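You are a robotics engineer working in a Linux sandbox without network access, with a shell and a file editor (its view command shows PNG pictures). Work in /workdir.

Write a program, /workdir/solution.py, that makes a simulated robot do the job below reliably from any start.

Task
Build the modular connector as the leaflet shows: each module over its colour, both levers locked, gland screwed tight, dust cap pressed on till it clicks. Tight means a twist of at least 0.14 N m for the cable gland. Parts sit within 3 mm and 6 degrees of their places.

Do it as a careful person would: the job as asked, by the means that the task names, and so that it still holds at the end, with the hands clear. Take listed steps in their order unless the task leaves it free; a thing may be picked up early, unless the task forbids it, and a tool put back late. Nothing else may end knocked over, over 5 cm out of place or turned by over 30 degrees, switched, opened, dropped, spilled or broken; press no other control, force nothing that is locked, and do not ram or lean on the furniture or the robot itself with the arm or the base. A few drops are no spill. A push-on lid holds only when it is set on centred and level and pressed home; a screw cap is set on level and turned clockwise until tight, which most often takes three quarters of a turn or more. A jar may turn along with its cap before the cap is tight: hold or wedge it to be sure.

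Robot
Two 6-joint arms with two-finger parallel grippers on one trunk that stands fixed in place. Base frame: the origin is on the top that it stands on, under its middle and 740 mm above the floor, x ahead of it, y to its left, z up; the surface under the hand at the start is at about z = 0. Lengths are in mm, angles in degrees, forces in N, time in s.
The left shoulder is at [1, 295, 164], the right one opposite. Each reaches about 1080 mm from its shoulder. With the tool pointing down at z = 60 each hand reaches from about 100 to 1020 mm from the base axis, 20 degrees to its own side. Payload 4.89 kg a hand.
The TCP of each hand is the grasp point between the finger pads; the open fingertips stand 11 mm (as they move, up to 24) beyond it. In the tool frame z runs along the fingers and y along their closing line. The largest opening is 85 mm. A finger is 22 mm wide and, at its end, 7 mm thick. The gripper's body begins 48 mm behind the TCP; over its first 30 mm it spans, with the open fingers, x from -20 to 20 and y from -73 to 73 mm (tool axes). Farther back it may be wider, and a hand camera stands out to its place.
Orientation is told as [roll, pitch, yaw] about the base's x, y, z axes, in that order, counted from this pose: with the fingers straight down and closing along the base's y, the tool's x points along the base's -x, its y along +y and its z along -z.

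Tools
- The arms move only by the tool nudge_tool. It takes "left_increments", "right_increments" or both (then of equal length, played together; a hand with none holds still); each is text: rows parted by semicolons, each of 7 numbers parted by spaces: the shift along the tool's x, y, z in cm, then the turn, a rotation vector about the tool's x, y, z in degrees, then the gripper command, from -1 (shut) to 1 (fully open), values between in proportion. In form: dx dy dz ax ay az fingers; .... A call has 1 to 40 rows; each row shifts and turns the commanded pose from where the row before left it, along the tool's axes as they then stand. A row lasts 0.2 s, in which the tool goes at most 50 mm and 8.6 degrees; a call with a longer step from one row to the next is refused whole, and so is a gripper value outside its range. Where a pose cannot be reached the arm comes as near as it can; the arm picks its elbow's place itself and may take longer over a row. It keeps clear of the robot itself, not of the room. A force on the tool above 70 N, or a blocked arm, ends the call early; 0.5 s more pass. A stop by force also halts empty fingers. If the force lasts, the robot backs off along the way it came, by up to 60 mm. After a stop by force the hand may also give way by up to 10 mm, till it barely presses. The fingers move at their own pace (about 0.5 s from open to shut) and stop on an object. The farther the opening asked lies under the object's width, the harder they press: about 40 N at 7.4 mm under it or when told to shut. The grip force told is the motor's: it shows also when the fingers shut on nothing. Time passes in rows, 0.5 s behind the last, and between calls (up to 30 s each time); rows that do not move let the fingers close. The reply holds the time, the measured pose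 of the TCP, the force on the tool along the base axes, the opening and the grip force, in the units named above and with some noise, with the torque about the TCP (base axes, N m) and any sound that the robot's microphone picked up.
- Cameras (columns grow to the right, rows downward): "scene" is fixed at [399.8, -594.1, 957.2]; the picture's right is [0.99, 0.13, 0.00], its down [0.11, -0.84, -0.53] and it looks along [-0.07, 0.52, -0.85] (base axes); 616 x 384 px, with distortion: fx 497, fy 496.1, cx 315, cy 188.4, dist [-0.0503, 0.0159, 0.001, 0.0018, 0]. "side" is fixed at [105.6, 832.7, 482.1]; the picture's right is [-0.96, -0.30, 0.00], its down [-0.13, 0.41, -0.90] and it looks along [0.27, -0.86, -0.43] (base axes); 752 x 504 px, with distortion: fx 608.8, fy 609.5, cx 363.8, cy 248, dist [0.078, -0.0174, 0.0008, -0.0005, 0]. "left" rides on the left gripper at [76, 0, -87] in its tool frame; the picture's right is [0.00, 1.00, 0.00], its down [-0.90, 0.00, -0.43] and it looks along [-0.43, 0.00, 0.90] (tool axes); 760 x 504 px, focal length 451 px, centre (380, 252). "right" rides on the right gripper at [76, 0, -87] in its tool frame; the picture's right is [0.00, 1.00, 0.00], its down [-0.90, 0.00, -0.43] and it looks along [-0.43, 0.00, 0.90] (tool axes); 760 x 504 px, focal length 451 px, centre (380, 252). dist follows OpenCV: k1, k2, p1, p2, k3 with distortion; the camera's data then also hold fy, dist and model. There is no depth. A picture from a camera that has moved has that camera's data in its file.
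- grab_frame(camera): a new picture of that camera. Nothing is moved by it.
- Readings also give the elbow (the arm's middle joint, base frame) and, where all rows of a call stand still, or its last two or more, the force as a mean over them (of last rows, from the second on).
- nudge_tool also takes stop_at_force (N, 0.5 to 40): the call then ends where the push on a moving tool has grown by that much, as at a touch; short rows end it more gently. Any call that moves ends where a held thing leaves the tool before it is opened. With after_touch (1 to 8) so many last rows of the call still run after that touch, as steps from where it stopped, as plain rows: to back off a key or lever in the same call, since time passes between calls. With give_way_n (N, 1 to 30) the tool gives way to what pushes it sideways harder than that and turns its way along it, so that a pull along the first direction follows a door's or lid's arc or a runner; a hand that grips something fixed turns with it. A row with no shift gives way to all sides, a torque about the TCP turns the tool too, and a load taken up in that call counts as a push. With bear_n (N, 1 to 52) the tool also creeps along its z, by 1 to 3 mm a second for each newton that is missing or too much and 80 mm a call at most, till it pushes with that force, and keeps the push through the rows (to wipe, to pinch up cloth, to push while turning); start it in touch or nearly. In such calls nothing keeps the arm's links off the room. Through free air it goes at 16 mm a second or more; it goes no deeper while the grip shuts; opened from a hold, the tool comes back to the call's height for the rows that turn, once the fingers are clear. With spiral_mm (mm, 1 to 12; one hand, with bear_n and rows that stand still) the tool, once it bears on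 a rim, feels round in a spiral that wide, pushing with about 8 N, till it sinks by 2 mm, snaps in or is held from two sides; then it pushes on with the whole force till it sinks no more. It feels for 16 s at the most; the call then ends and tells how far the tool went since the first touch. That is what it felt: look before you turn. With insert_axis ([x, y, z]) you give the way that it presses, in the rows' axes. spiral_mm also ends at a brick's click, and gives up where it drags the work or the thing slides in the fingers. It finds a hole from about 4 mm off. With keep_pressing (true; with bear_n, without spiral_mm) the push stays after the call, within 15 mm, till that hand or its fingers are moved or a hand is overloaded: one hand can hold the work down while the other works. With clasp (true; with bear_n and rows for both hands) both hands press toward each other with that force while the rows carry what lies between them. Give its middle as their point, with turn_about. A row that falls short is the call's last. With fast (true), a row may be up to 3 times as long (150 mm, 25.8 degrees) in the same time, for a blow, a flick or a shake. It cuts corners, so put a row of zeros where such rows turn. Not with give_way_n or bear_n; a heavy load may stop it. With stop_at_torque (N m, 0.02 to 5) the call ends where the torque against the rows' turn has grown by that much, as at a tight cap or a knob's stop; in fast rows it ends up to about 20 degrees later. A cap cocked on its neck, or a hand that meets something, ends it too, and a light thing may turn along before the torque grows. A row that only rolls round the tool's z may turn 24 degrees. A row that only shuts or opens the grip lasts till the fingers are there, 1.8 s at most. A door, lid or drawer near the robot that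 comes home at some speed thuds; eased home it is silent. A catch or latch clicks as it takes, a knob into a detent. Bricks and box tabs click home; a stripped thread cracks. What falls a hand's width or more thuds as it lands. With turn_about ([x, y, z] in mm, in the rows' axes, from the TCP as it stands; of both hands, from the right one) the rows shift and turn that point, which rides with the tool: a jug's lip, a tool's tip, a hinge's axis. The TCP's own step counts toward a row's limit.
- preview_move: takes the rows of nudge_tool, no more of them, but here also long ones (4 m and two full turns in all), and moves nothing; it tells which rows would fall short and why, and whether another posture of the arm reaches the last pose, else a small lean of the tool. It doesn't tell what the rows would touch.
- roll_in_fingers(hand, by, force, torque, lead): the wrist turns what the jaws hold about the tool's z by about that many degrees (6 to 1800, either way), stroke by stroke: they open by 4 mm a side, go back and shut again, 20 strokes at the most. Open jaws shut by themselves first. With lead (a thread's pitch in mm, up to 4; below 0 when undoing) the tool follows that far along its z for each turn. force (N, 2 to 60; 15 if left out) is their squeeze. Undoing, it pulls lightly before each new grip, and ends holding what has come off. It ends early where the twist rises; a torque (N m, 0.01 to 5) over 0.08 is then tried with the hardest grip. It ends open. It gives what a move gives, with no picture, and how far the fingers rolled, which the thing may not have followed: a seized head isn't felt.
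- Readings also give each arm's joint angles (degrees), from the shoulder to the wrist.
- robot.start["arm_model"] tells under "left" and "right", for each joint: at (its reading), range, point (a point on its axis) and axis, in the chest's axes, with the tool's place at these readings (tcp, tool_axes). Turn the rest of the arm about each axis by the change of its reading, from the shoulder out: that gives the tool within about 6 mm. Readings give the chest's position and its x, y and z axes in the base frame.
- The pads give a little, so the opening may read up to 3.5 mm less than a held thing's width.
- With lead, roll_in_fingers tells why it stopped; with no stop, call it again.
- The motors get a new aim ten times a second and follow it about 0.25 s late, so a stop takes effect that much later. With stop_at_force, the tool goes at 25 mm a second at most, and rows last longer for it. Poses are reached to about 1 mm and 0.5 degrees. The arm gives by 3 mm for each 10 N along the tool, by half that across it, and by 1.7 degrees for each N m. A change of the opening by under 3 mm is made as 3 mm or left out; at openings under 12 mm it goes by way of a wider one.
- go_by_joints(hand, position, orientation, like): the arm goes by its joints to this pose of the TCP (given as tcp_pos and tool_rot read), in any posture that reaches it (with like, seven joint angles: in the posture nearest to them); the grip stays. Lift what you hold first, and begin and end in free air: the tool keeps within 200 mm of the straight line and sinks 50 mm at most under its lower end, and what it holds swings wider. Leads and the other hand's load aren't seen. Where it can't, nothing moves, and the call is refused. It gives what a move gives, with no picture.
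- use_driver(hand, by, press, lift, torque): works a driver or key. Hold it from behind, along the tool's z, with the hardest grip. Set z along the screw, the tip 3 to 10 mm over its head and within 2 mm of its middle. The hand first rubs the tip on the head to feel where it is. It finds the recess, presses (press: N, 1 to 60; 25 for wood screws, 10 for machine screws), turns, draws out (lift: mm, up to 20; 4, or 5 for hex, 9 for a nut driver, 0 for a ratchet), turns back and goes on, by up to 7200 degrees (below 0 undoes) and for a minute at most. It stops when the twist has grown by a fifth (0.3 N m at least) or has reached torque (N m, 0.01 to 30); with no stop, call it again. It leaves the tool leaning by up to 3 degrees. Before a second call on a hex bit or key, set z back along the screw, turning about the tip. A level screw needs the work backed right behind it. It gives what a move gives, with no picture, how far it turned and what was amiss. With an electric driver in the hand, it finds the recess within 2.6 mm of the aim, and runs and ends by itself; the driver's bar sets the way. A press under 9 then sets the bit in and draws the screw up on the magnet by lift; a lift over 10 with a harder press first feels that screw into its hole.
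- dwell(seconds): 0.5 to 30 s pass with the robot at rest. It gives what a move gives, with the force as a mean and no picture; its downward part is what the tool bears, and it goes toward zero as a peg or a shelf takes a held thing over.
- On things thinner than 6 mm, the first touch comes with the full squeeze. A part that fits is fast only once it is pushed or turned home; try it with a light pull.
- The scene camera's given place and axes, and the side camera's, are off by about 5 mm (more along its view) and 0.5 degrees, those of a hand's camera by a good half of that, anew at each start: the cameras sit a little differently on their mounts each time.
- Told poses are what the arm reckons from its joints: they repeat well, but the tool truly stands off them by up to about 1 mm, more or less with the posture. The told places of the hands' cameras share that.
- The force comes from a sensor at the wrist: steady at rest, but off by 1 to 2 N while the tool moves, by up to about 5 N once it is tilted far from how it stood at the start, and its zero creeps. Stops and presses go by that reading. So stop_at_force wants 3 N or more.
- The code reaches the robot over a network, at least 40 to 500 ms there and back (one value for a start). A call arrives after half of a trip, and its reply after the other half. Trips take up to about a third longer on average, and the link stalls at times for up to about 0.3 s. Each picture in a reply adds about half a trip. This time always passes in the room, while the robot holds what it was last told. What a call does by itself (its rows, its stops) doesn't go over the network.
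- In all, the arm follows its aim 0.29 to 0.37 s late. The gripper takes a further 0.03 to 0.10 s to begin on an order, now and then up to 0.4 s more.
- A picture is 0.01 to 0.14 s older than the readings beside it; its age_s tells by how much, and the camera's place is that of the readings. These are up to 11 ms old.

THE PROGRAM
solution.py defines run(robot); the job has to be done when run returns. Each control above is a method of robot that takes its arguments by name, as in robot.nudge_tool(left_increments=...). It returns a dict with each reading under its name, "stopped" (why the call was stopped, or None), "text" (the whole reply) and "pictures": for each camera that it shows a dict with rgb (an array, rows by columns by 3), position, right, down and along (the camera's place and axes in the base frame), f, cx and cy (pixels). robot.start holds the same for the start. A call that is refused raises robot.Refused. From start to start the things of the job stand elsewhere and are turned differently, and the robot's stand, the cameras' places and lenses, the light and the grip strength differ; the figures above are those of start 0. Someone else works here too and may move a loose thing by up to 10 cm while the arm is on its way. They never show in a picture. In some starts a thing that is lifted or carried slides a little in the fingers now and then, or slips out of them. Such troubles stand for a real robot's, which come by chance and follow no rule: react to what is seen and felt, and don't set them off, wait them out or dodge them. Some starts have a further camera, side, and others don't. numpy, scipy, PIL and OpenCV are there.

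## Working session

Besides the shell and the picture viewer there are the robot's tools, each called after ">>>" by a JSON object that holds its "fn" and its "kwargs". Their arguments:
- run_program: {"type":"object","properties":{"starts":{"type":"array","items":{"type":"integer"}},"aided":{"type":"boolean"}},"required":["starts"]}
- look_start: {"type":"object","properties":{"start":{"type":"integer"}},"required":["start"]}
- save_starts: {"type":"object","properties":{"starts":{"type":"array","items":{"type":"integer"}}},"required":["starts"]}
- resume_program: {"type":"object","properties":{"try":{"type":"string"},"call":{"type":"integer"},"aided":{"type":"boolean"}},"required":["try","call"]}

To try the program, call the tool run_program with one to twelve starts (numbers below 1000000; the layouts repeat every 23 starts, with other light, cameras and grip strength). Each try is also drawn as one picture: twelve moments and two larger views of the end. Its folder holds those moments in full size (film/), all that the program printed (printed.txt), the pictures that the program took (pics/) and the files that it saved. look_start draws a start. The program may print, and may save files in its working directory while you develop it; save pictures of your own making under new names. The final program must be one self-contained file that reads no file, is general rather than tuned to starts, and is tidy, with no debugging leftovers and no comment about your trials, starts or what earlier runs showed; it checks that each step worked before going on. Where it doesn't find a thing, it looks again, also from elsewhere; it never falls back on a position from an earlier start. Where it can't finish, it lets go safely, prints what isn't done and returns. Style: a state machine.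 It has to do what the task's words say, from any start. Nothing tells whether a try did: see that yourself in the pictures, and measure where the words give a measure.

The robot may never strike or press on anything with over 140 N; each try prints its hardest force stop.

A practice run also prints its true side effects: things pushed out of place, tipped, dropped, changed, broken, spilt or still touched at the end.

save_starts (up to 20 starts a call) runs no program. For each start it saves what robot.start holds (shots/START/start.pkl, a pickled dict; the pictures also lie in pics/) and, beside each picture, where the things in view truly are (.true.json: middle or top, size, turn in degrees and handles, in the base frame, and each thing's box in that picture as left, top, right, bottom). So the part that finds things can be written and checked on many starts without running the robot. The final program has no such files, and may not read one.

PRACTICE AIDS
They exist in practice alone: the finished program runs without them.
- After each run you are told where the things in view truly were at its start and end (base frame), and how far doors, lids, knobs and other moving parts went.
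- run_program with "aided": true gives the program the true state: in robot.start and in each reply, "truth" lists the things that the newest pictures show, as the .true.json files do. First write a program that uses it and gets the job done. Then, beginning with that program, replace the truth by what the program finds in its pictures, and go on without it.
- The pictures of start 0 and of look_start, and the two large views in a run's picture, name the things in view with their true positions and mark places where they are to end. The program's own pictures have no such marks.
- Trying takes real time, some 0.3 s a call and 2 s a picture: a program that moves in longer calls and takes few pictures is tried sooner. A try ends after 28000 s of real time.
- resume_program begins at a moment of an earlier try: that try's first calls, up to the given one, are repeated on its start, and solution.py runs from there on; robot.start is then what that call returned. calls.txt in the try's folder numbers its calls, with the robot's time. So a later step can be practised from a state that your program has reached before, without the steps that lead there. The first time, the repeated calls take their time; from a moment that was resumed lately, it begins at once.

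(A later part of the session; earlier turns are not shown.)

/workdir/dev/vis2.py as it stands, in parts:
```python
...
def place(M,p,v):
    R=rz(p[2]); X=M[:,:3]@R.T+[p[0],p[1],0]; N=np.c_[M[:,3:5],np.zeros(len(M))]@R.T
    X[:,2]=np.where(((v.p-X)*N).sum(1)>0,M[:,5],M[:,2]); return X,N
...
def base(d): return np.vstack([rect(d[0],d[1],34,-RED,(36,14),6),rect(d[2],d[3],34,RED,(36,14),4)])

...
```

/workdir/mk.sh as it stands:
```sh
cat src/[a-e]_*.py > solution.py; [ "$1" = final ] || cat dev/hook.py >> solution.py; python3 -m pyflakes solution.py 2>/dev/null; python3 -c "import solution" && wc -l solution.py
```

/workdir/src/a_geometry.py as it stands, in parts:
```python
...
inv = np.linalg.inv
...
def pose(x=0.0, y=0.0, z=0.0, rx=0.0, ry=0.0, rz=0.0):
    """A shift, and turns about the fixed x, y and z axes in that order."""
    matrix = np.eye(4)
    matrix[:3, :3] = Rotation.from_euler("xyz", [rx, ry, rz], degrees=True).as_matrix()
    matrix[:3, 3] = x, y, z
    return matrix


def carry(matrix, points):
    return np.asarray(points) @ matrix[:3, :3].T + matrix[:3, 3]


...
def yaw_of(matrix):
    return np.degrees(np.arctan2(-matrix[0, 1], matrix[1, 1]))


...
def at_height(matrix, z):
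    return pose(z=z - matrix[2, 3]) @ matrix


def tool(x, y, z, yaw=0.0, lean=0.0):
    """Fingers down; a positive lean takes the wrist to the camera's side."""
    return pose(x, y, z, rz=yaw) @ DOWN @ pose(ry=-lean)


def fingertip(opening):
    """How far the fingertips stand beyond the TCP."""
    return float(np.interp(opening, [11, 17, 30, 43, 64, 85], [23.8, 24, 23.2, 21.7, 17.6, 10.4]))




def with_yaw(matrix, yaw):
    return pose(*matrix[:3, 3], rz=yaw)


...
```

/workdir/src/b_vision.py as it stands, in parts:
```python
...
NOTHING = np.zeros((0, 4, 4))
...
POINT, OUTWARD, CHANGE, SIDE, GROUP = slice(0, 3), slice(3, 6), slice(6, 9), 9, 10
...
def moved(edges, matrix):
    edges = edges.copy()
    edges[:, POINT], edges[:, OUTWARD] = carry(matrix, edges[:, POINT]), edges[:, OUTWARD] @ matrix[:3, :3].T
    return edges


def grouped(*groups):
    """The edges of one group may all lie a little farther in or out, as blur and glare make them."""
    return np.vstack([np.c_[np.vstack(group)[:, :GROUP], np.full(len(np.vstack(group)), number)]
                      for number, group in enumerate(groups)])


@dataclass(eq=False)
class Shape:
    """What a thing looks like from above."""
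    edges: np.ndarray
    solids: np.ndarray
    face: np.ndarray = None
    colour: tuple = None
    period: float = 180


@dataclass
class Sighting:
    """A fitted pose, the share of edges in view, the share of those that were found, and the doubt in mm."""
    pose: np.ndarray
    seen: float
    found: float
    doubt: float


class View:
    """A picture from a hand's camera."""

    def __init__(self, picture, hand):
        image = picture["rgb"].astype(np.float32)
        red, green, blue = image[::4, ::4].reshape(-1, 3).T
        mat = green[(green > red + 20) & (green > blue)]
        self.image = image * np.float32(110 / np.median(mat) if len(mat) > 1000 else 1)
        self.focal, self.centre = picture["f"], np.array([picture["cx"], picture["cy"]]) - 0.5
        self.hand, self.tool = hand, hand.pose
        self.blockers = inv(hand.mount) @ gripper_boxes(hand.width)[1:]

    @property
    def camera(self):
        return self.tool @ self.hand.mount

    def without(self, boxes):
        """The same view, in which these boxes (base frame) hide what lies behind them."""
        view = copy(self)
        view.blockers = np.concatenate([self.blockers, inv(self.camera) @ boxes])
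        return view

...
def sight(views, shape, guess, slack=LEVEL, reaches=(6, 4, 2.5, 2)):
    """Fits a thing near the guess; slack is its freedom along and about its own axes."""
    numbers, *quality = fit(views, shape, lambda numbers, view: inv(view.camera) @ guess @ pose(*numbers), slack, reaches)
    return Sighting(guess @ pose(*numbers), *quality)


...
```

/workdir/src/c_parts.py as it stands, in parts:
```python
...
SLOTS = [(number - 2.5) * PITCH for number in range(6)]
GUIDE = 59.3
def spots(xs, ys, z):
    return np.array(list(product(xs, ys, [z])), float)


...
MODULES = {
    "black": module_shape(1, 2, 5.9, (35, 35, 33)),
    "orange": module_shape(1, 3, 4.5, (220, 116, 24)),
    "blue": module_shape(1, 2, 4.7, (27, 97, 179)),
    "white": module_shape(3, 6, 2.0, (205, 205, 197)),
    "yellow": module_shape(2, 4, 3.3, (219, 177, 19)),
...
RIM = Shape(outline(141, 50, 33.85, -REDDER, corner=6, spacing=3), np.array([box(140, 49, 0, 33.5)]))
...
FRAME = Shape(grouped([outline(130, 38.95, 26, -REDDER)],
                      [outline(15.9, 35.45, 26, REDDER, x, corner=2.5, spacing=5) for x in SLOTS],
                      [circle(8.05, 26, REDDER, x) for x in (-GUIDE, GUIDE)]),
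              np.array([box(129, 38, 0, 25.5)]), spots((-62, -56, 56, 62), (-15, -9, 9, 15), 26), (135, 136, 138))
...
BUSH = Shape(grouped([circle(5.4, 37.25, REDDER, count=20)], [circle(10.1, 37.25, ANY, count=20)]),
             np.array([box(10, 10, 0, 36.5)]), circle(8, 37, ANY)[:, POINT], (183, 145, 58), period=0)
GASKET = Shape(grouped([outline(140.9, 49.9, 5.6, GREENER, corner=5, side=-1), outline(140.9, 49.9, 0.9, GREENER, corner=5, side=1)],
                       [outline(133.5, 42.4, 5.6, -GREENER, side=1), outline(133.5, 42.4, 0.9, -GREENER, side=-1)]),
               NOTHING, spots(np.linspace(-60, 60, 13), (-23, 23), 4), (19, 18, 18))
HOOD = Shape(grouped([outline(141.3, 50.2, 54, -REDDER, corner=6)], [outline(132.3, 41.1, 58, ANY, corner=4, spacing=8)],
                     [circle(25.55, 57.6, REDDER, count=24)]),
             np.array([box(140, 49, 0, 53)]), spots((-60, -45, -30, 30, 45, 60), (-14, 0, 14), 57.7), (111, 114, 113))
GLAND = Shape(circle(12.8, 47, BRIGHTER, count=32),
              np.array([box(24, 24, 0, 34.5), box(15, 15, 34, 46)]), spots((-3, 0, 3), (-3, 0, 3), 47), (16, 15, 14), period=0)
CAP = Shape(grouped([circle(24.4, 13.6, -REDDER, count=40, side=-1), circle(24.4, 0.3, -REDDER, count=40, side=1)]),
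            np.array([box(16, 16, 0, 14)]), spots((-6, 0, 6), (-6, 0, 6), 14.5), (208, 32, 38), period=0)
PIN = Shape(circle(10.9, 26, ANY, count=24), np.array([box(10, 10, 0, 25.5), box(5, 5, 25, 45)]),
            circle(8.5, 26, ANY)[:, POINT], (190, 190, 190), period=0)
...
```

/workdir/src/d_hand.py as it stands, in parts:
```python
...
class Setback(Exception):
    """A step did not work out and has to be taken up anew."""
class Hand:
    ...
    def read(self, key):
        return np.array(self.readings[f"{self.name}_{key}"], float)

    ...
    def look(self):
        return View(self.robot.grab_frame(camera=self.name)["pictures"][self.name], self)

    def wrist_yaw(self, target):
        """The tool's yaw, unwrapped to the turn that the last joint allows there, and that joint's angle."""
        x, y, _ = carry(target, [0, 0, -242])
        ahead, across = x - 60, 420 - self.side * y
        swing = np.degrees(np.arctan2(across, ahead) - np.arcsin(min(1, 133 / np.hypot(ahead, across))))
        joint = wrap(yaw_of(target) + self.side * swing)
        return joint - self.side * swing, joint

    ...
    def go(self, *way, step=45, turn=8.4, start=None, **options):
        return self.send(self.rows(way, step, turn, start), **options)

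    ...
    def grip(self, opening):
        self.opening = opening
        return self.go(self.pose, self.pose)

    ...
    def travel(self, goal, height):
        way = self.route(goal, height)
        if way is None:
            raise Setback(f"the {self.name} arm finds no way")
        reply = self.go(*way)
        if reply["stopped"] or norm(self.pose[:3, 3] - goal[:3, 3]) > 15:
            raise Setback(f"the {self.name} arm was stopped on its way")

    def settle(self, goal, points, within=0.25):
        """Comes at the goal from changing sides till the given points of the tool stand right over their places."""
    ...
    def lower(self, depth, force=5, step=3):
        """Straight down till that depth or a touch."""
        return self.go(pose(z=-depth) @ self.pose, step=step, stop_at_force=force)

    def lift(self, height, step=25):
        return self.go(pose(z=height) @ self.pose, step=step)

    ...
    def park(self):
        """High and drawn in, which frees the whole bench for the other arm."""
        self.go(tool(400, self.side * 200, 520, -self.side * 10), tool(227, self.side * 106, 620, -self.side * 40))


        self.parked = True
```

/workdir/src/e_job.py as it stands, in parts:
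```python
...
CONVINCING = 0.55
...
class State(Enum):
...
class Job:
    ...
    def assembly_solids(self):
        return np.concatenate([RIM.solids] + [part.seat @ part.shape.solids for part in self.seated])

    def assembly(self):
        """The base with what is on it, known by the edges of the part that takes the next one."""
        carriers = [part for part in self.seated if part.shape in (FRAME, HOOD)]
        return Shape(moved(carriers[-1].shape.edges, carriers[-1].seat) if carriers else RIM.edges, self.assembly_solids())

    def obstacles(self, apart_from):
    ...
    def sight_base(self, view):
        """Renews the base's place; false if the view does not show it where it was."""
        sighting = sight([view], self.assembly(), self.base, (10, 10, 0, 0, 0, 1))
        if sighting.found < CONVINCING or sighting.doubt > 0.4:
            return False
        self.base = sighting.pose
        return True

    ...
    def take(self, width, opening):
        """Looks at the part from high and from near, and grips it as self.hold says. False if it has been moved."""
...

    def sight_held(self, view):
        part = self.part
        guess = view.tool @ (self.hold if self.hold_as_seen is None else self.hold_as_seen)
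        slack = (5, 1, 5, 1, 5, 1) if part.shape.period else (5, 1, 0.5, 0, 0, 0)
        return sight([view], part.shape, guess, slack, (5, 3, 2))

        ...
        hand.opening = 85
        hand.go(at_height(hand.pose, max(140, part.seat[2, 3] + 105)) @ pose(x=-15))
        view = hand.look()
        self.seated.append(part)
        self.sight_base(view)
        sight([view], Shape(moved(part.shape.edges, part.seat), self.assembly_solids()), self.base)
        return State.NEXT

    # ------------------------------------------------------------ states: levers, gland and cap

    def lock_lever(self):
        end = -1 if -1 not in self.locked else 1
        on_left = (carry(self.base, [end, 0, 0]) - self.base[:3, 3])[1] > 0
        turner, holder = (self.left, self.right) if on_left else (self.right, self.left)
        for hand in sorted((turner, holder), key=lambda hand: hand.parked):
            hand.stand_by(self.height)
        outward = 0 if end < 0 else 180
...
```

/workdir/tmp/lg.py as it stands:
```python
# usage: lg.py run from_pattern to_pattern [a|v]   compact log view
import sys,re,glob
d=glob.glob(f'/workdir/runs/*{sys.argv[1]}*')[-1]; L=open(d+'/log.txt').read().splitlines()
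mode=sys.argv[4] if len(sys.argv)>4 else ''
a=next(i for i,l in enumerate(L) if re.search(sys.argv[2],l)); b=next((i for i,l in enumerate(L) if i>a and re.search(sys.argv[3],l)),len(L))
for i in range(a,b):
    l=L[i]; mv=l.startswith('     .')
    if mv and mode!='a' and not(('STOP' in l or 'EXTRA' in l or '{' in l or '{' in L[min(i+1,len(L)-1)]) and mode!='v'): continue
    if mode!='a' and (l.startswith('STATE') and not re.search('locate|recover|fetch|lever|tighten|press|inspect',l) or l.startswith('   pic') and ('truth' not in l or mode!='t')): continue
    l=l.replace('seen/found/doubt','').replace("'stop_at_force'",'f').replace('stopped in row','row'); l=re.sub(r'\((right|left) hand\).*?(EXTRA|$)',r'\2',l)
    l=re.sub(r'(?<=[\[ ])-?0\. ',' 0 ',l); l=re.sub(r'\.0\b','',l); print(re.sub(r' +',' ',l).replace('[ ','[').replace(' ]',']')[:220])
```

View /workdir/tmp/m.png

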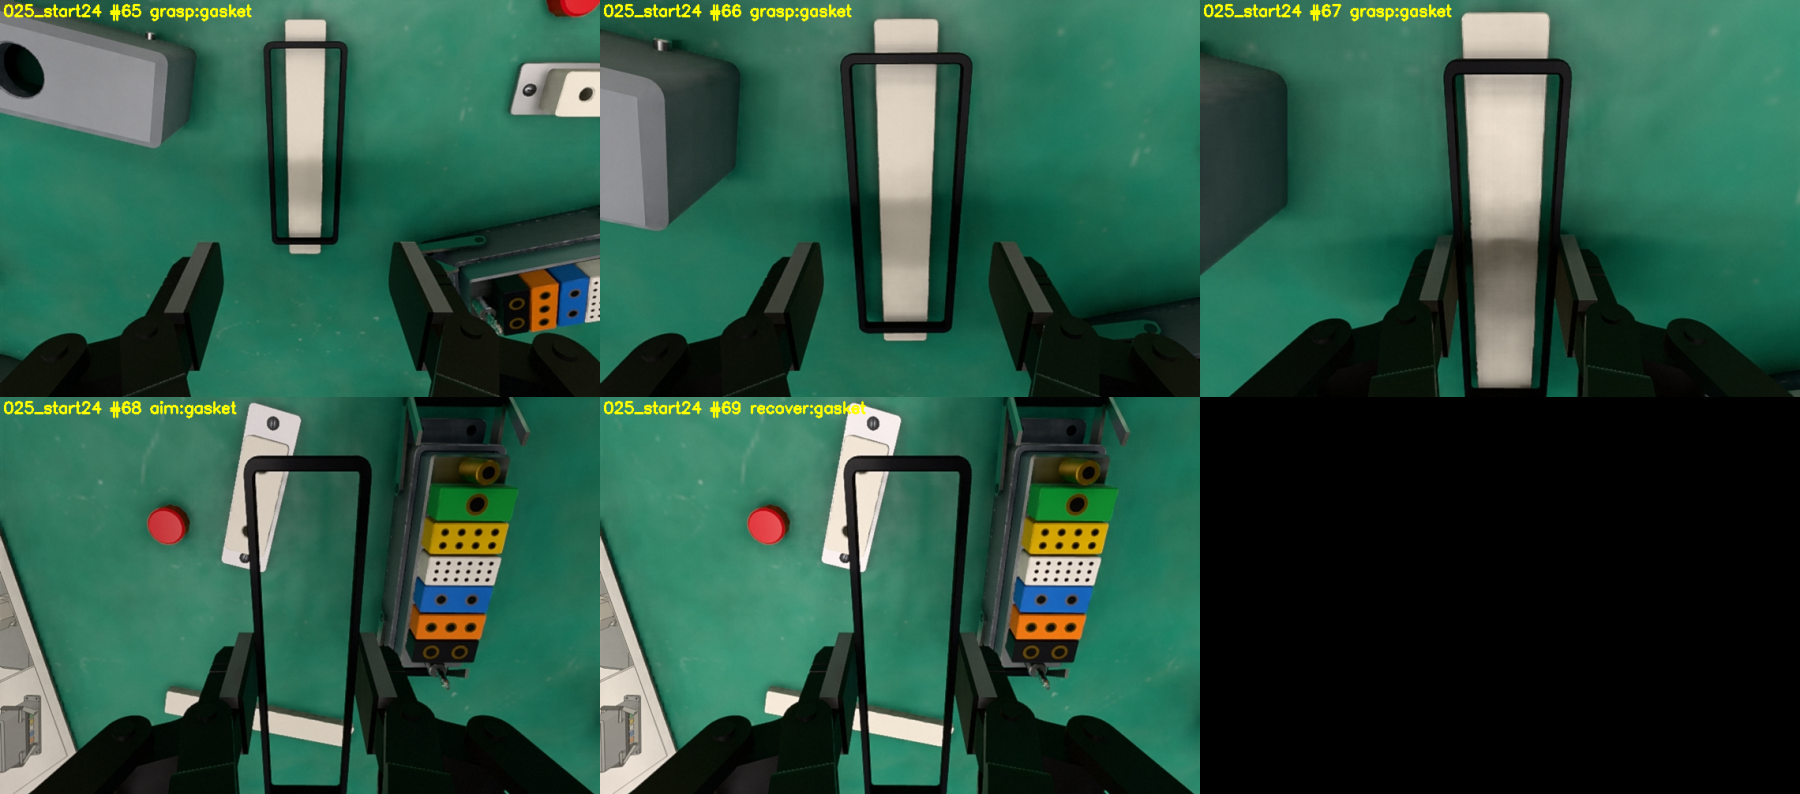

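```bash
cd /workdir && python3 - <<'EOF'
import re
def sub(f,a,b,n=1):
    s=open(f).read(); assert s.count(a)>=1,(f,a); open(f,'w').write(s.replace(a,b) if n==0 else s.replace(a,b,n))
sub('src/a_geometry.py','10.4]))\n\n\n\n\ndef','10.4]))\n\n\ndef')
sub('src/d_hand.py','-self.side * 40))\n\n\n        self.parked','-self.side * 40))\n        self.parked')
sub('src/b_vision.py','''@dataclass(eq=False)
class Shape:''','''def joined(*edge_sets):
    return grouped(*([edges[edges[:, GROUP] == group]] for edges in edge_sets for group in np.unique(edges[:, GROUP])))


@dataclass(eq=False)
class Shape:''')
s=open('src/c_parts.py').read()
i=s.index('@dataclass(eq=False)\nclass Part')
s=s[:i]+'''@dataclass(eq=False)
class Part:
    """A thing to be fitted: where it goes on the base, and how it is gripped."""
    name: str
    shape: Shape
    seat: np.ndarray
    width: float             # between the jaws
    opening: float           # of the jaws as they come down
    tips: float              # height of the fingertips over its foot
    hover: float             # height over its seat from which it goes straight down
    entry: float             # height over its seat at which it would stick if it were off
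    arm: str = "right"
    turns: tuple = (180, 0)  # of the tool against the part
    aside: float = 0.0       # of the grip along the part
    squeeze: float = 0.0     # the opening asked to hold it
    foot: float = 0.0        # height of what it waits on
    pose: np.ndarray = None  # where it was last seen

    @property
    def long(self):
        return self.shape in (FRAME, GASKET, HOOD)

    def grasp(self, turn, lean=0.0, width=None):
        tips = self.tips + 11 * abs(np.sin(np.radians(lean)))
        return tool(self.aside, 0, tips, turn, lean) @ pose(z=-fingertip(width or self.width))


def parts_in_order(colours):
    """The leaflet's parts, with the modules in the order of the colours on the base."""
    any_turn = (90, 135, 45, 180, 0)
    return [
        Part("module frame", FRAME, pose(z=24), 40.6, 56, 13, 24, 10),
        Part("guide pin", PIN, pose(-GUIDE, 0, 33), 10.9, 28, 17.5, 32, 17, foot=6),
        Part("guide bush", BUSH, pose(GUIDE, 0, 33), 10.9, 28, 17.5, 32, 17, foot=6),
        *(Part(f"{colour} module", MODULES[colour], pose(x, 0, 30), 38.1, 52, 21.5, 48, 19, "left", (0, 180), aside=4)
          for colour, x in zip(colours, SLOTS)),
        Part("gasket", GASKET, pose(z=34), 50, 62, -4.5, 54, 16, squeeze=35, foot=8),
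        Part("hood", HOOD, pose(z=40), 50, 68, 30, 50, 10),
        Part("cable gland", GLAND, pose(z=94), 28.2, 50, 18, 18, 4, turns=any_turn),
        Part("dust cap", CAP, pose(z=128), 24, 45, 2.5, 20, 8, turns=any_turn),
    ]
'''
open('src/c_parts.py','w').write(s)

f='src/e_job.py'
sub(f,'''        """The base with what is on it, known by the edges of the part that takes the next one."""
        carriers = [part for part in self.seated if part.shape in (FRAME, HOOD)]
        return Shape(moved(carriers[-1].shape.edges, carriers[-1].seat) if carriers else RIM.edges, self.assembly_solids())
''','''        """The base with what is on it, known by the edges that show best from above."""
        marks = [RIM.edges]
        for part in self.seated:
            edges = moved(part.shape.edges, part.seat)
            if part.shape in (FRAME, HOOD):
                marks = [edges]
            elif part.shape in MODULES.values():
                marks.append(edges[edges[:, GROUP] == 1])
            elif part.shape is GLAND:
                marks.append(edges)
        return Shape(joined(*marks), self.assembly_solids())
''')
sub(f,'if sighting.found < CONVINCING or sighting.doubt > 0.4:','if sighting.found < 0.45 or sighting.doubt > 0.4:')
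s=open(f).read()
i=s.index('    def sight_held(self, view):'); j=s.index('    # ------------------------------------------------------------ states: levers')
s=s[:i]+'''    def sight_held(self, view, hold, slack):
        shape = self.part.shape
        if shape is GASKET:
            shape = Shape(moved(shape.edges, np.diag([1, self.hand.width / self.part.width, 1, 1])), NOTHING)
        return sight([view], shape, view.tool @ hold, slack, (5, 3, 2))

    def follow_slide(self, view):
        """Corrects the hold by what the part has slid in the fingers since it was last seen there."""
        slack = (2, 0.3, 3, 0.3, 3, 0.3) if self.part.long else (0, 0, 3, 0, 0, 0)
        sightings = [self.sight_held(view, pose(z=slide) @ self.hold_as_seen, slack) for slide in (0, 3, 6, 9, 12)]
        best = max(sightings, key=lambda sighting: sighting.found)
        if self.hand.width < 3 or self.part.shape is GASKET and best.found < 0.4:
            raise Setback("it slipped out of the fingers")
        if best.found > CONVINCING:
            as_seen = inv(view.tool) @ best.pose
            self.hold, self.hold_as_seen = as_seen @ inv(self.hold_as_seen) @ self.hold, as_seen

    def grasp(self):
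        part, hand = self.part, self.hand
        if not self.take(part.width, part.opening):
            return State.LOCATE
        slack = (5, 1, 5, 1, 5, 1) if part.shape.period else (5, 1, 0.5, 0, 0, 0)
        self.hold_as_seen = inv(hand.pose) @ self.sight_held(hand.look(), self.hold, slack).pose
        hand.go(at_height(hand.pose, self.height), step=25)
        return State.AIM

    def seat_of_tool(self):
        """Where the tool is when the part that it holds sits in its place."""
        seat = self.base @ self.part.seat
        if self.part.shape in (GLAND, CAP):
            wound_up = 120 - self.hand.wrist_yaw(tool(*seat[:3, 3]))[1]
            seat = with_yaw(seat, wound_up - yaw_of(inv(self.hold)))
        return seat @ inv(self.hold)

    def aim(self):
        part, hand = self.part, self.hand
        if part.long:
            vantage = at_height(self.base @ pose(y=85) @ inv(self.base) @ self.seat_of_tool(), self.height)
        else:
            vantage = pose(z=60) @ self.seat_of_tool() @ pose(x=-30)
        hand.travel(vantage, self.height)
        view = hand.look()
        self.follow_slide(view)
        if not self.sight_base(view.without(hand.pose @ self.hold @ part.shape.solids)):
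            raise Setback("the base is not where it was")
        return State.INSERT

    def insert(self):
        part, hand = self.part, self.hand
        above = pose(z=part.hover) @ self.seat_of_tool()
        hand.go(at_height(above, max(hand.pose[2, 3], above[2, 3])), above, step=25)
        corners = spots((-60, 60) if part.long else [0], (-15, 15) if part.shape.period else [0], part.entry - part.hover)
        hand.settle(above, carry(self.hold, corners))
        hand.lower(part.hover + (part.tips - 1 if part.shape is GASKET else 4))
        if self.gap() > 1.5 and part.shape is not GASKET or hand.width < 3:
            self.follow_slide(hand.look())
        if self.gap() > 0.6 * part.entry:
            hand.go(at_height(hand.pose, above[2, 3]), step=15)
            self.count_attempt("it does not go in")
            return State.AIM
        return State.TIGHTEN if part.shape is GLAND else State.RELEASE

    def gap(self):
        """How high the held part stands over its seat."""
        return (self.hand.pose @ self.hold)[2, 3] - self.part.seat[2, 3]

    def count_attempt(self, trouble):
        self.attempts += 1
        if self.attempts > 3:
            raise Setback(trouble)

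    def release(self):
        part, hand = self.part, self.hand
        hand.grip(part.opening)
        self.hold_as_seen = None
        hand.lift(45, step=15)
        return State.PRESS_CAP if part.shape is CAP else State.VERIFY

    def verify(self):
        part, hand = self.part, self.hand
        hand.opening = 85
        hand.go(at_height(hand.pose, max(140, part.seat[2, 3] + 105)) @ pose(x=-15))
        view = hand.look()
        others = self.base @ self.assembly_solids()[1:]
        self.seated.append(part)
        self.sight_base(view)
        sight([view.without(others)], part.shape, self.base @ part.seat, (0.5, 0.5, 4, 1, 1, 1), (9, 6, 4, 2.5, 2))
        return State.NEXT

'''+s[j:]
open(f,'w').write(s)
EOF
sh mk.sh
```

```text
1176 solution.py
```

>>> {"fn": "run_program", "kwargs": {"starts": [24,27,29,46], "aided": true}}

```text
start 24: the program ran to its end; ended at 589 s after 470 calls; force stops 2, the hardest at 90 N; side effects: mc gland is still touched; picture: runs/026_start24/film.png
truly, at the start (base frame, mm): base housing middle [254.0, -72.0, 17.0], turned -76.0 degrees; module frame middle [228.0, 260.0, 13.0], turned -105.0 degrees; guide pin middle [375.0, -60.0, 29.0], turned -90.0 degrees; guide bush middle [375.0, -100.0, 25.0], turned -90.0 degrees; power module middle [408.0, -172.0, 18.0], turned -62.0 degrees; pin module middle [164.0, -135.0, 18.0], turned -107.0 degrees; air module middle [370.0, -346.0, 18.0], turned -98.0 degrees; signal module middle [237.0, -258.0, 18.0], turned -100.0 degrees; control module middle [401.0, -250.0, 18.0], turned -81.0 degrees; earth module middle [273.0, -195.0, 18.0], turned -61.0 degrees; profile gasket middle [333.0, 107.0, 11.0], turned 0.0 degrees; connector hood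 middle [391.0, 249.0, 29.0], turned -104.0 degrees; cable gland middle [227.0, 380.0, 23.0], turned -121.0 degrees; dust cap middle [428.0, -47.0, 7.0], turned -63.0 degrees; parts carton middle [695.0, -420.0, 75.0], turned -92.0 degrees; leaflet middle [633.0, 17.0, 133.0], turned -76.0 degrees
truly, at the end (base frame, mm): base housing middle [257.0, -72.0, 17.0], turned -76.0 degrees; module frame middle [257.0, -73.0, 37.0], turned -76.0 degrees; guide pin middle [243.0, -15.0, 55.0], turned -76.0 degrees; guide bush middle [272.0, -130.0, 51.0], turned -75.0 degrees; power module middle [247.0, -31.0, 47.0], turned -76.0 degrees; pin module middle [251.0, -47.0, 47.0], turned -76.0 degrees; air module middle [255.0, -65.0, 47.0], turned -76.0 degrees; signal module middle [260.0, -81.0, 47.0], turned -76.0 degrees; control module middle [264.0, -98.0, 47.0], turned -76.0 degrees; earth module middle [268.0, -115.0, 47.0], turned -76.0 degrees; profile gasket middle [258.0, -73.0, 37.0], turned -76.0 degrees; connector hood middle [258.0, -72.0, 69.0], turned -76.0 degrees; cable gland middle [227.0, -59.0, 178.0], turned -49.0 degrees; dust cap middle [428.0, -47.0, 7.0], turned -63.0 degrees; left locking lever middle [239.0, -3.0, 48.0], turned to 52.0 degrees (shut 0.0, open 52.0); right locking lever middle [275.0, -142.0, 48.0], turned to 52.0 degrees (shut 0.0, open 52.0)
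truly, parts that move: right locking lever turns from 0 (shut) to 52 (open) degrees: -0 at the start, -0 to 52 on the way, 52 at the end; left locking lever turns from 0 (shut) to 52 (open) degrees: -0 at the start, -0 to 52 on the way, 52 at the end
Not done: cable gland the base is not where it was

start 27: the program ran to its end; ended at 305 s after 263 calls; force stops 0; side effects: none; picture: runs/026_start27/film.png
truly, at the start (base frame, mm): base housing middle [248.0, -97.0, 17.0], turned -115.0 degrees; module frame middle [170.0, 220.0, 13.0], turned -91.0 degrees; guide pin middle [375.0, -60.0, 29.0], turned -90.0 degrees; guide bush middle [375.0, -100.0, 25.0], turned -90.0 degrees; power module middle [433.0, -137.0, 18.0], turned -60.0 degrees; pin module middle [377.0, -158.0, 18.0], turned -90.0 degrees; air module middle [380.0, -219.0, 18.0], turned -77.0 degrees; signal module middle [316.0, -302.0, 18.0], turned -105.0 degrees; control module middle [437.0, -183.0, 18.0], turned -86.0 degrees; earth module middle [235.0, -295.0, 18.0], turned -116.0 degrees; profile gasket middle [233.0, 44.0, 11.0], turned 7.0 degrees; connector hood middle [399.0, 284.0, 29.0], turned -64.0 degrees; cable gland middle [299.0, 396.0, 23.0], turned -56.0 degrees; dust cap middle [350.0, 42.0, 7.0], turned -107.0 degrees; parts carton middle [695.0, -420.0, 75.0], turned -92.0 degrees; leaflet middle [650.0, -29.0, 133.0], turned -106.0 degrees
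truly, at the end (base frame, mm): base housing middle [248.0, -97.0, 17.0], turned -115.0 degrees; module frame middle [248.0, -98.0, 37.0], turned -115.0 degrees; guide pin middle [273.0, -45.0, 55.0], turned -101.0 degrees; guide bush middle [223.0, -152.0, 51.0], turned -115.0 degrees; power module middle [267.0, -59.0, 47.0], turned -116.0 degrees; pin module middle [259.0, -74.0, 47.0], turned -115.0 degrees; air module middle [251.0, -90.0, 47.0], turned -116.0 degrees; signal module middle [244.0, -106.0, 47.0], turned -115.0 degrees; control module middle [421.0, -185.0, 19.0], turned -93.0 degrees; earth module middle [235.0, -295.0, 18.0], turned -116.0 degrees; profile gasket middle [233.0, 44.0, 11.0], turned 7.0 degrees; connector hood middle [399.0, 284.0, 29.0], turned -64.0 degrees; cable gland middle [299.0, 396.0, 23.0], turned -56.0 degrees; dust cap middle [350.0, 42.0, 7.0], turned -107.0 degrees; right locking lever middle [211.0, -174.0, 16.0], turned to -0.0 degrees (shut 0.0, open 52.0); left locking lever middle [284.0, -20.0, 16.0], turned to -0.0 degrees (shut 0.0, open 52.0)
truly, parts that move: right locking lever turns from 0 (shut) to 52 (open) degrees: -0 at the start, -0 to -0 on the way, -0 at the end; left locking lever turns from 0 (shut) to 52 (open) degrees: -0 at the start, -0 to -0 on the way, -0 at the end
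Not done: yellow module the left arm was stopped on its way

start 29: the program ran to its end; ended at 562 s after 397 calls; force stops 0; side effects: none; picture: runs/026_start29/film.png
truly, at the start (base frame, mm): base housing middle [235.0, -98.0, 17.0], turned -81.0 degrees; module frame middle [247.0, 265.0, 13.0], turned -88.0 degrees; guide pin middle [375.0, -60.0, 29.0], turned -90.0 degrees; guide bush middle [375.0, -100.0, 25.0], turned -90.0 degrees; power module middle [317.0, -167.0, 18.0], turned -115.0 degrees; pin module middle [317.0, -221.0, 18.0], turned -96.0 degrees; air module middle [358.0, -357.0, 18.0], turned -121.0 degrees; signal module middle [339.0, -299.0, 18.0], turned -60.0 degrees; control module middle [446.0, -243.0, 18.0], turned -68.0 degrees; earth module middle [393.0, -163.0, 18.0], turned -90.0 degrees; profile gasket middle [165.0, 55.0, 11.0], turned 22.0 degrees; connector hood middle [440.0, 273.0, 29.0], turned -124.0 degrees; cable gland middle [260.0, 405.0, 23.0], turned -103.0 degrees; dust cap middle [294.0, 68.0, 7.0], turned -129.0 degrees; parts carton middle [695.0, -420.0, 75.0], turned -92.0 degrees; leaflet middle [664.0, -23.0, 133.0], turned -94.0 degrees
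truly, at the end (base frame, mm): base housing middle [235.0, -99.0, 17.0], turned -81.0 degrees; module frame middle [235.0, -99.0, 37.0], turned -81.0 degrees; guide pin middle [226.0, -40.0, 55.0], turned -81.0 degrees; guide bush middle [245.0, -158.0, 51.0], turned -81.0 degrees; power module middle [229.0, -56.0, 47.0], turned -81.0 degrees; pin module middle [232.0, -74.0, 47.0], turned -81.0 degrees; air module middle [234.0, -91.0, 47.0], turned -81.0 degrees; signal module middle [237.0, -108.0, 47.0], turned -81.0 degrees; control module middle [240.0, -125.0, 47.0], turned -81.0 degrees; earth module middle [242.0, -142.0, 47.0], turned -81.0 degrees; profile gasket middle [235.0, -100.0, 37.0], turned -81.0 degrees; connector hood middle [440.0, 273.0, 29.0], turned -124.0 degrees; cable gland middle [260.0, 405.0, 23.0], turned -103.0 degrees; dust cap middle [294.0, 68.0, 7.0], turned -129.0 degrees; right locking lever middle [249.0, -183.0, 16.0], turned to -0.0 degrees (shut 0.0, open 52.0); left locking lever middle [222.0, -14.0, 16.0], turned to -0.0 degrees (shut 0.0, open 52.0)
truly, parts that move: right locking lever turns from 0 (shut) to 52 (open) degrees: -0 at the start, -0 to -0 on the way, -0 at the end; left locking lever turns from 0 (shut) to 52 (open) degrees: -0 at the start, -0 to -0 on the way, -0 at the end
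Not done: gasket it slipped out of the fingers

start 46: the program ran to its end; ended at 505 s after 410 calls; force stops 0; side effects: none; picture: runs/026_start46/film.png
truly, at the start (base frame, mm): base housing middle [238.0, -80.0, 17.0], turned -64.0 degrees; module frame middle [275.0, 238.0, 13.0], turned -96.0 degrees; guide pin middle [375.0, -60.0, 29.0], turned -90.0 degrees; guide bush middle [375.0, -100.0, 25.0], turned -90.0 degrees; power module middle [381.0, -190.0, 18.0], turned -110.0 degrees; pin module middle [240.0, -255.0, 18.0], turned -104.0 degrees; air module middle [242.0, -341.0, 18.0], turned -83.0 degrees; signal module middle [177.0, -339.0, 18.0], turned -58.0 degrees; control module middle [306.0, -308.0, 18.0], turned -86.0 degrees; earth module middle [355.0, -244.0, 18.0], turned -89.0 degrees; profile gasket middle [304.0, 118.0, 11.0], turned -10.0 degrees; connector hood middle [421.0, 249.0, 29.0], turned -68.0 degrees; cable gland middle [258.0, 354.0, 23.0], turned -65.0 degrees; dust cap middle [336.0, 26.0, 7.0], turned -87.0 degrees; leaflet middle [641.0, -18.0, 133.0], turned -103.0 degrees; parts carton middle [695.0, -420.0, 75.0], turned -92.0 degrees
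truly, at the end (base frame, mm): base housing middle [238.0, -80.0, 17.0], turned -64.0 degrees; module frame middle [238.0, -80.0, 37.0], turned -64.0 degrees; guide pin middle [212.0, -27.0, 55.0], turned -63.0 degrees; guide bush middle [264.0, -133.0, 51.0], turned -63.0 degrees; power module middle [219.0, -41.0, 47.0], turned -64.0 degrees; pin module middle [227.0, -57.0, 47.0], turned -64.0 degrees; air module middle [235.0, -72.0, 47.0], turned -64.0 degrees; signal module middle [242.0, -88.0, 47.0], turned -64.0 degrees; control module middle [250.0, -104.0, 47.0], turned -64.0 degrees; earth module middle [258.0, -119.0, 47.0], turned -64.0 degrees; profile gasket middle [244.0, -77.0, 53.0], turned -64.0 degrees; connector hood middle [421.0, 249.0, 29.0], turned -68.0 degrees; cable gland middle [258.0, 354.0, 23.0], turned -65.0 degrees; dust cap middle [336.0, 26.0, 7.0], turned -87.0 degrees; right locking lever middle [276.0, -156.0, 16.0], turned to -0.0 degrees (shut 0.0, open 52.0); left locking lever middle [200.0, -3.0, 16.0], turned to -0.0 degrees (shut 0.0, open 52.0)
truly, parts that move: right locking lever turns from 0 (shut) to 52 (open) degrees: -0 at the start, -0 to -0 on the way, -0 at the end; left locking lever turns from 0 (shut) to 52 (open) degrees: -0 at the start, -0 to -0 on the way, -0 at the end
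Not done: gasket it slipped out of the fingers
```

```bash
cd /workdir && python3 tmp/lg.py 026_start24 'aim:gasket' 'END' t | cut -c1-190 | head -90
```

```text
 pic 74 call 355 truth [337, -53, 139] -76 tilt 0 in tool [0.4 0.3 13.7]
 sight_held #74 d [-0.22 -0.01 -0.32 -0.01 -0.11 -0.08] at [336.99 -52.34 136.44 -75.81] [0.92 0.98 0.19]
 sight_held #74 d [-0.24 -0.01 2.6 -0.01 -0.08 -0.08] at [336.98 -52.31 136.36 -75.81] [0.92 0.98 0.19]
 sight_held #74 d [-0.26 0 5.53 -0.01 -0.05 -0.08] at [336.98 -52.29 136.29 -75.81] [0.92 0.98 0.19]
 sight_held #74 d [-0.5 0.44 5.44 -0.01 -4.61 -0.71] at [337.33 -51.95 133.2 -76.43] [0.99 0.27 0.39]
 sight_held #74 d [-3.74 -0.23 0.4 0 0.48 -0.07] at [335.87 -48.99 125.14 -75.8] [0.98 0.17 0.41]
 sight_base #74 d [-0.44 0.55 0 0 0 -0.14] at [254.76 -72.31 0 -75.96] [0.58 0.66 0.06]
 . 361 432.2 r [254.5,-72.6,104.7] [-0.3,0,104.2] [-0.5,-1,-0.4] T 0.01 w 35.2 1.1 
 . 362 436.4 r [254.6,-72.5,55.4] [-0.3,0,104.2] [0.3,0,0] T 0.04 w 50 34.5 {f: 5} 
 pic 75 call 366 truth [254, -73, 37] -76 tilt 0 in tool [16.4 0.8 102.9]
 sight_base #75 d [0.06 0.06 0 0 0 -0.06] at [254.83 -72.36 0 -76.02] [0.53 0.76 0.06]
 verify #75 d [-0.11 -0.07 -0.78 0.03 0.3 -0.05] at [254.74 -72.27 33.22 -76.06] [0.56 0.66 0.16]
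STATE locate:hood call 366 t 440.7
 pic 76 call 370 truth [391, 249, 29] -104 tilt 0 in tool [-0.9 2. 120.6]
 sight_part #76 d [-0.87 0.18 0 0 0 -0.02] at [392.05 249.48 0 -104.28] [1. 0.85 0.08]
 pic 77 call 372 truth [391, 249, 29] -104 tilt 0 in tool [0.5 0.7 61.7]
 sight_part #77 d [0.34 -0.35 0 0 0 0.02] at [391.63 249.24 0 -104.26] [1. 0.62 0.06]
 . 373 446.5 r [391.9,249.4,82.2] [0.1,-0.1,75.6] [0,-0.1,0.6] T 0.02 w 68.4 0.1 
 . 374 448.5 r [391.8,249.6,50.8] [0.1,-0.1,75.6] [0,0.2,1] T 0 w 68.4 0.2 {f: 8} 
 pic 78 call 376 truth [391, 249, 29] -104 tilt 0 in tool [0.7 0.6 22.]
 sight_held #78 d [-0.31 -0.01 0.06 0.1 0.2 -0.02] at [391.77 249.53 0.06 -104.42] [0.77 0.73 0.31]
 pic 79 call 380 truth [338, -52, 131] -76 tilt 0 in tool [0.2 0 21.3]
 sight_held #79 d [0.31 -0.06 0.36 -0.06 -0.14 -0.01] at [337.95 -52.06 101.72 -75.94] [0.77 0.76 0.28]
 sight_held #79 d [0.14 -0.06 2.97 -0.04 -0.12 0] at [337.9 -51.9 101.33 -75.92] [0.77 0.68 0.29]
 sight_held #79 d [-0.65 0.12 4.39 -0.06 0.47 -0.15] at [337.87 -51.08 99.75 -76.07] [0.78 0.18 0.57]
 sight_held #79 d [0.36 -0.07 -2.26 0.04 -2.2 0.18] at [337.9 -52.06 90.1 -75.74] [0.84 0.08 1.18]
 sight_held #79 d [0.08 -0.19 -0.14 0.17 -0.27 0.01] at [337.71 -51.82 89.23 -75.92] [0.8 0.2 0.45]
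 sight_base #79 d [-0.01 0.02 0 0 0 0.12] at [254.85 -72.34 0 -75.9] [0.58 0.61 0.06]
 . 390 467.6 r [254.7,-71.6,140.5] [-0.2,-0.2,104.1] [0.3,-0.4,-3.5] T -0.01 w 50 34.7 
 . 391 472 r [254.8,-71.4,91] [-0.2,-0.2,104.1] [-0.2,-0.4,-1.8] T 0.03 w 50 34.2 {f: 5} STOP row 18 
 pic 80 call 395 truth [255, -72, 69] -76 tilt 0 in tool [16.4 0.2 75.8]
 sight_base #80 d [-0.69 0.08 0 0 0 -0.13] at [254.76 -71.66 0 -76.03] [0.92 0.91 0.08]
 verify #80 d [-0.23 -0.1 -0.33 -0.11 0.13 0] at [254.6 -71.46 39.67 -76.03] [0.92 0.89 0.31]
STATE lock_lever:hood call 395 t 476.8
 pic 81 call 401 truth [255, -72, 69] -76 tilt 0 in tool [-106.5 1.7 133.3]
 sight_base #81 d [-0.04 -0.4 0 0 0 0.1] at [254.36 -71.71 0 -75.93] [1. 0.71 0.17]
 . 403 491 r [247.3,-43.9,134.7] [-0.2,-12.2,104.3] [0.2,-0.9,0.6] T 0.03 w 0 27.2 
 . 404 492.8 r [247.4,-41.4,123.7] [-0.2,-12.2,104.2] [0.7,-0.6,0.9] T 0.04 w 0 24.9 {f: 5} STOP row 6 
 . 405 494.8 r [247.5,-40.2,123.1] [0,-11.2,104.1] [-6.3,-11.4,37.3] T 0.06 w 0 24.7 {'bear_n': 40, 'keep_pressing': True} 
 . 406 496.6 l [227.2,36.3,72.9] [0,-15,-75.8] [-0.9,-0.3,-0.2] T 0.05 w 80 0.1 
 . 407 499.4 l [230.6,22.6,24.6] [0,-14.9,-75.8] [-1.5,-0.9,0.7] T 0.06 w 80 0 {f: 10} 
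 . 408 500.9 l [230.8,22.9,24.9] [0,-15,-76.2] [-1.5,-0.4,2.8] T 0.03 w 56.8 34.3 
 . 409 502.5 l [230.6,23.1,35.1] [-0.1,-14.4,-76.1] [1.1,3.1,-8.7] T 0.02 w 56.8 34.5 {f: 30} 
 . 410 504.1 l [231.1,22,43.6] [-0.1,-14.2,-76] [0.4,7,-8.6] T 0.04 w 56.8 34.4 {f: 30} 
 . 411 505.6 l [231.1,20.2,48.8] [-0.1,-14.2,-76] [-0.2,8.6,-7.2] T 0.07 w 56.8 34.5 {f: 30} 
 . 412 507.2 l [231.8,18.3,53.6] [-0.1,-14.1,-76] [-0.3,9.1,-6.5] T 0.02 w 56.8 34.7 {f: 30} 
 . 413 508.8 l [232.7,15.3,58.1] [-0.1,-14.2,-76] [-1.2,8.4,-5.4] T 0.04 w 56.8 34.7 {f: 30} 
 . 414 510.3 l [234.1,10.6,64.6] [-0.1,-14.4,-76] [-1.6,6.1,0.2] T 0.07 w 56.8 35 {f: 30} 
 . 415 511.9 l [234.5,9.3,65.9] [-0.1,-14.2,-76] [-0.9,10.7,-2.7] T 0.08 w 56.8 35.2 {f: 30} 
 . 416 513.5 l [234.5,9.1,66] [-0.1,-14.2,-76] [-1.3,18.4,-7.3] T 0.03 w 56.8 35.4 {f: 30} 
 . 417 515 l [234.3,8.6,65.8] [-0.1,-13.9,-75.9] [-2.7,20.6,-8.7] T 0.08 w 56.8 34.1 {f: 30} 
 . 418 516.8 l [235.5,2,70.3] [-0.1,-15.1,-75.9] [-0.9,-0.3,-0.3] T 0.01 w 80 0 
 . 419 518.3 l [230.3,22,101.5] [-0.5,-8.4,-75.2] [-0.2,0,-3.3] T -0.03 w 80 0.1 STOP row 5 EXTRA {'stops so far': '1, the hardest at 87 N'}
 . 420 520 r [249.9,-47,193.5] [-0.7,-14,104.4] [0.6,-0.6,0.1] T -0.01 w 0 27.9 EXTRA {'stops so far': '1, the hardest at 87 N'}
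 . 422 524.2 r [351.1,-230,259.5] [0,0,20] [-1.4,0.5,-0.4] T -0.01 w 84.8 0.1 EXTRA {'stops so far': '1, the hardest at 87 N'}
 pic 82 call 423 truth [256, -69, 69] -76 tilt 0 in tool [-87.1 2.4 47.3]
STATE lock_lever:hood call 423 t 524.2
 . 425 525.8 r [349.9,-229.4,260.7] [0,0,20] [-0.6,0,-0.2] T -0.02 w 84.8 0.2 EXTRA {'stops so far': '1, the hardest at 87 N'}
 . 427 528.8 l [349.5,229.7,260.6] [0,0,-20] [-0.3,0.3,-0.5] T -0.03 w 80 0.1 EXTRA {'stops so far': '1, the hardest at 87 N'}
 . 429 532.5 r [286.8,-204.9,169.6] [-0.2,-14.9,104.1] [0.6,-0.9,0.3] T 0.02 w 80 0.1 EXTRA {'stops so far': '1, the hardest at 87 N'}
 pic 83 call 430 truth [256, -69, 69] -76 tilt 0 in tool [-108.8 -2.8 133.]
 sight_base #83 d [-2.46 3.33 0 0 0 -0.16] at [256.99 -68.51 0 -76.09] [1. 0.69 0.17]
 . 432 536.1 l [264.7,-96,134.6] [0,-11.7,-75.9] [-0.9,-0.6,0] T 0.02 w 0 28.2 EXTRA {'stops so far': '1, the hardest at 87 N'}
 . 433 537.9 l [264.8,-98.2,123.3] [0,-11.7,-75.9] [0.2,-0.6,1.3] T 0 w 0 24.8 {f: 5} STOP row 6 EXTRA {'stops so far': '1, the hardest at 87 N'}
 . 434 539.9 l [265.4,-99.7,123.1] [0,-11.6,-75.9] [-5.5,12.7,35.9] T 0.02 w 0 24.5 {'bear_n': 40, 'keep_pressing': True} EXTRA {'stops so far': '1, the hardest at 87 N'}
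 . 435 541.5 r [282.7,-176.2,72.7] [0,-14.9,104.1] [0.5,-0.7,-0.1] T 0.04 w 80 0.1 EXTRA {'stops so far': '1, the hardest at 87 N'}
 . 436 544.2 r [280.7,-163.6,25.3] [-0.1,-14.8,103.6] [-0.4,-1.4,0.4] T -0.02 w 80 0.1 {f: 10} EXTRA {'stops so far': '1, the hardest at 87 N'}
 . 437 545.8 r [280,-164,25.2] [0.1,-14.9,103.6] [-4,-4.6,0.8] T -0.01 w 56.8 34.4 EXTRA {'stops so far': '1, the hardest at 87 N'}
 . 438 547.4 r [279.9,-164.2,35.7] [-0.3,-14.6,104] [-1.7,-3.9,-9.9] T 0.19 w 56.8 35 {f: 30} EXTRA {'stops so far': '1, the hardest at 87 N'}
 . 439 549 r [279.9,-162.6,44.6] [-0.3,-14.3,104.1] [-1.1,-8.8,-9.1] T 0.2 w 56.8 34.6 {f: 30} EXTRA {'stops so far': '1, the hardest at 87 N'}
 . 440 550.6 r [279.6,-161,49.6] [-0.3,-14.3,104] [-1.3,-9.5,-7.7] T 0.2 w 56.8 34.9 {f: 30} EXTRA {'stops so far': '1, the hardest at 87 N'}
 . 441 552.1 r [279.2,-158.6,54.9] [-0.2,-14.4,104] [-1.8,-7.6,-7.8] T 0.17 w 56.8 34.5 {f: 30} EXTRA {'stops so far': '1, the hardest at 87 N'}
 . 442 553.7 r [278.3,-155.8,59.6] [-0.3,-14.3,103.9] [-0.9,-10.1,-5.5] T 0.14 w 56.8 34.4 {f: 30} EXTRA {'stops so far': '1, the hardest at 87 N'}
 . 443 555.3 r [277.3,-151.4,65] [-0.3,-14.6,104] [-3.8,-6.2,0.2] T 0.12 w 56.8 34.7 {f: 30} EXTRA {'stops so far': '1, the hardest at 87 N'}
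 . 444 556.8 r [277.2,-150.6,65.9] [-0.3,-14.3,104] [1.2,-12,-5.4] T 0.18 w 56.8 34.7 {f: 30} EXTRA {'stops so far': '1, the hardest at 87 N'}
 . 445 558.4 r [277.1,-150.4,65.9] [-0.3,-14.2,104] [4.6,-21,-13] T 0.21 w 56.8 35.2 {f: 30} EXTRA {'stops so far': '1, the hardest at 87 N'}
 . 446 559.8 r [276.3,-145,70] [-0.1,-14.8,103.9] [0.6,-1.5,0.2] T -0.01 w 80 0 EXTRA {'stops so far': '1, the hardest at 87 N'}
 . 447 561.3 r [277.1,-163.2,107.3] [0.9,-9.9,102.9] [0.3,-0.7,-1.7] T 0 w 80 0.1 STOP row 5 EXTRA {'stops so far': '2, the hardest at 90 N'}
 . 448 562.9 l [263.5,-94.1,197.4] [0.2,-15.5,-76.7] [-1.4,-0.8,-0.3] T 0.03 w 0 28.3 EXTRA {'stops so far': '2, the hardest at 90 N'}
 . 450 566.5 l [349.7,229.9,259.9] [-0.2,-0.2,-20] [-1,-0.3,-0.2] T -0.01 w 84.8 0.1 EXTRA {'stops so far': '2, the hardest at 90 N'}
 pic 84 call 451 truth [258, -72, 69] -76 tilt 0 in tool [-83. -3.4 54.1]
STATE locate:cable gland call 451 t 566.5
 . 453 568.1 l [349.8,229.8,259.9] [-0.1,-0.2,-20] [-1,-0.3,-0.1] T -0.02 w 84.8 0 EXTRA {'stops so far': '2, the hardest at 90 N'}
 . 454 571.2 l [228,104.4,619.4] [0,0.3,-40] [-0.3,-0.3,-0.1] T -0.02 w 84.8 0 EXTRA {'stops so far': '2, the hardest at 90 N'}
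 . 457 575.3 r [228.3,380.1,148.6] [0.1,0.3,90.1] [-0.1,-0.5,0.3] T 0.01 w 50 0.1 EXTRA {'stops so far': '2, the hardest at 90 N'}
 pic 85 call 458 truth [227, 380, 23] -121 tilt 0 in tool [-0.6 1.1 125.6]
 sight_part #85 d [-0.69 0.28 0 0 0 0] at [227.42 380.17 0 0] [1. 1. 0.12]
 . 459 576.9 r [227.4,380.1,80.7] [0,-0.1,90.1] [0,-0.1,0.8] T 0.03 w 50 0.1 EXTRA {'stops so far': '2, the hardest at 90 N'}
 pic 86 call 460 truth [227, 380, 23] -121 tilt 0 in tool [0.2 0.4 57.7]
 sight_part #86 d [0 -0.39 0 0 0 0] at [227.42 379.78 0 0] [1. 1. 0.09]
```

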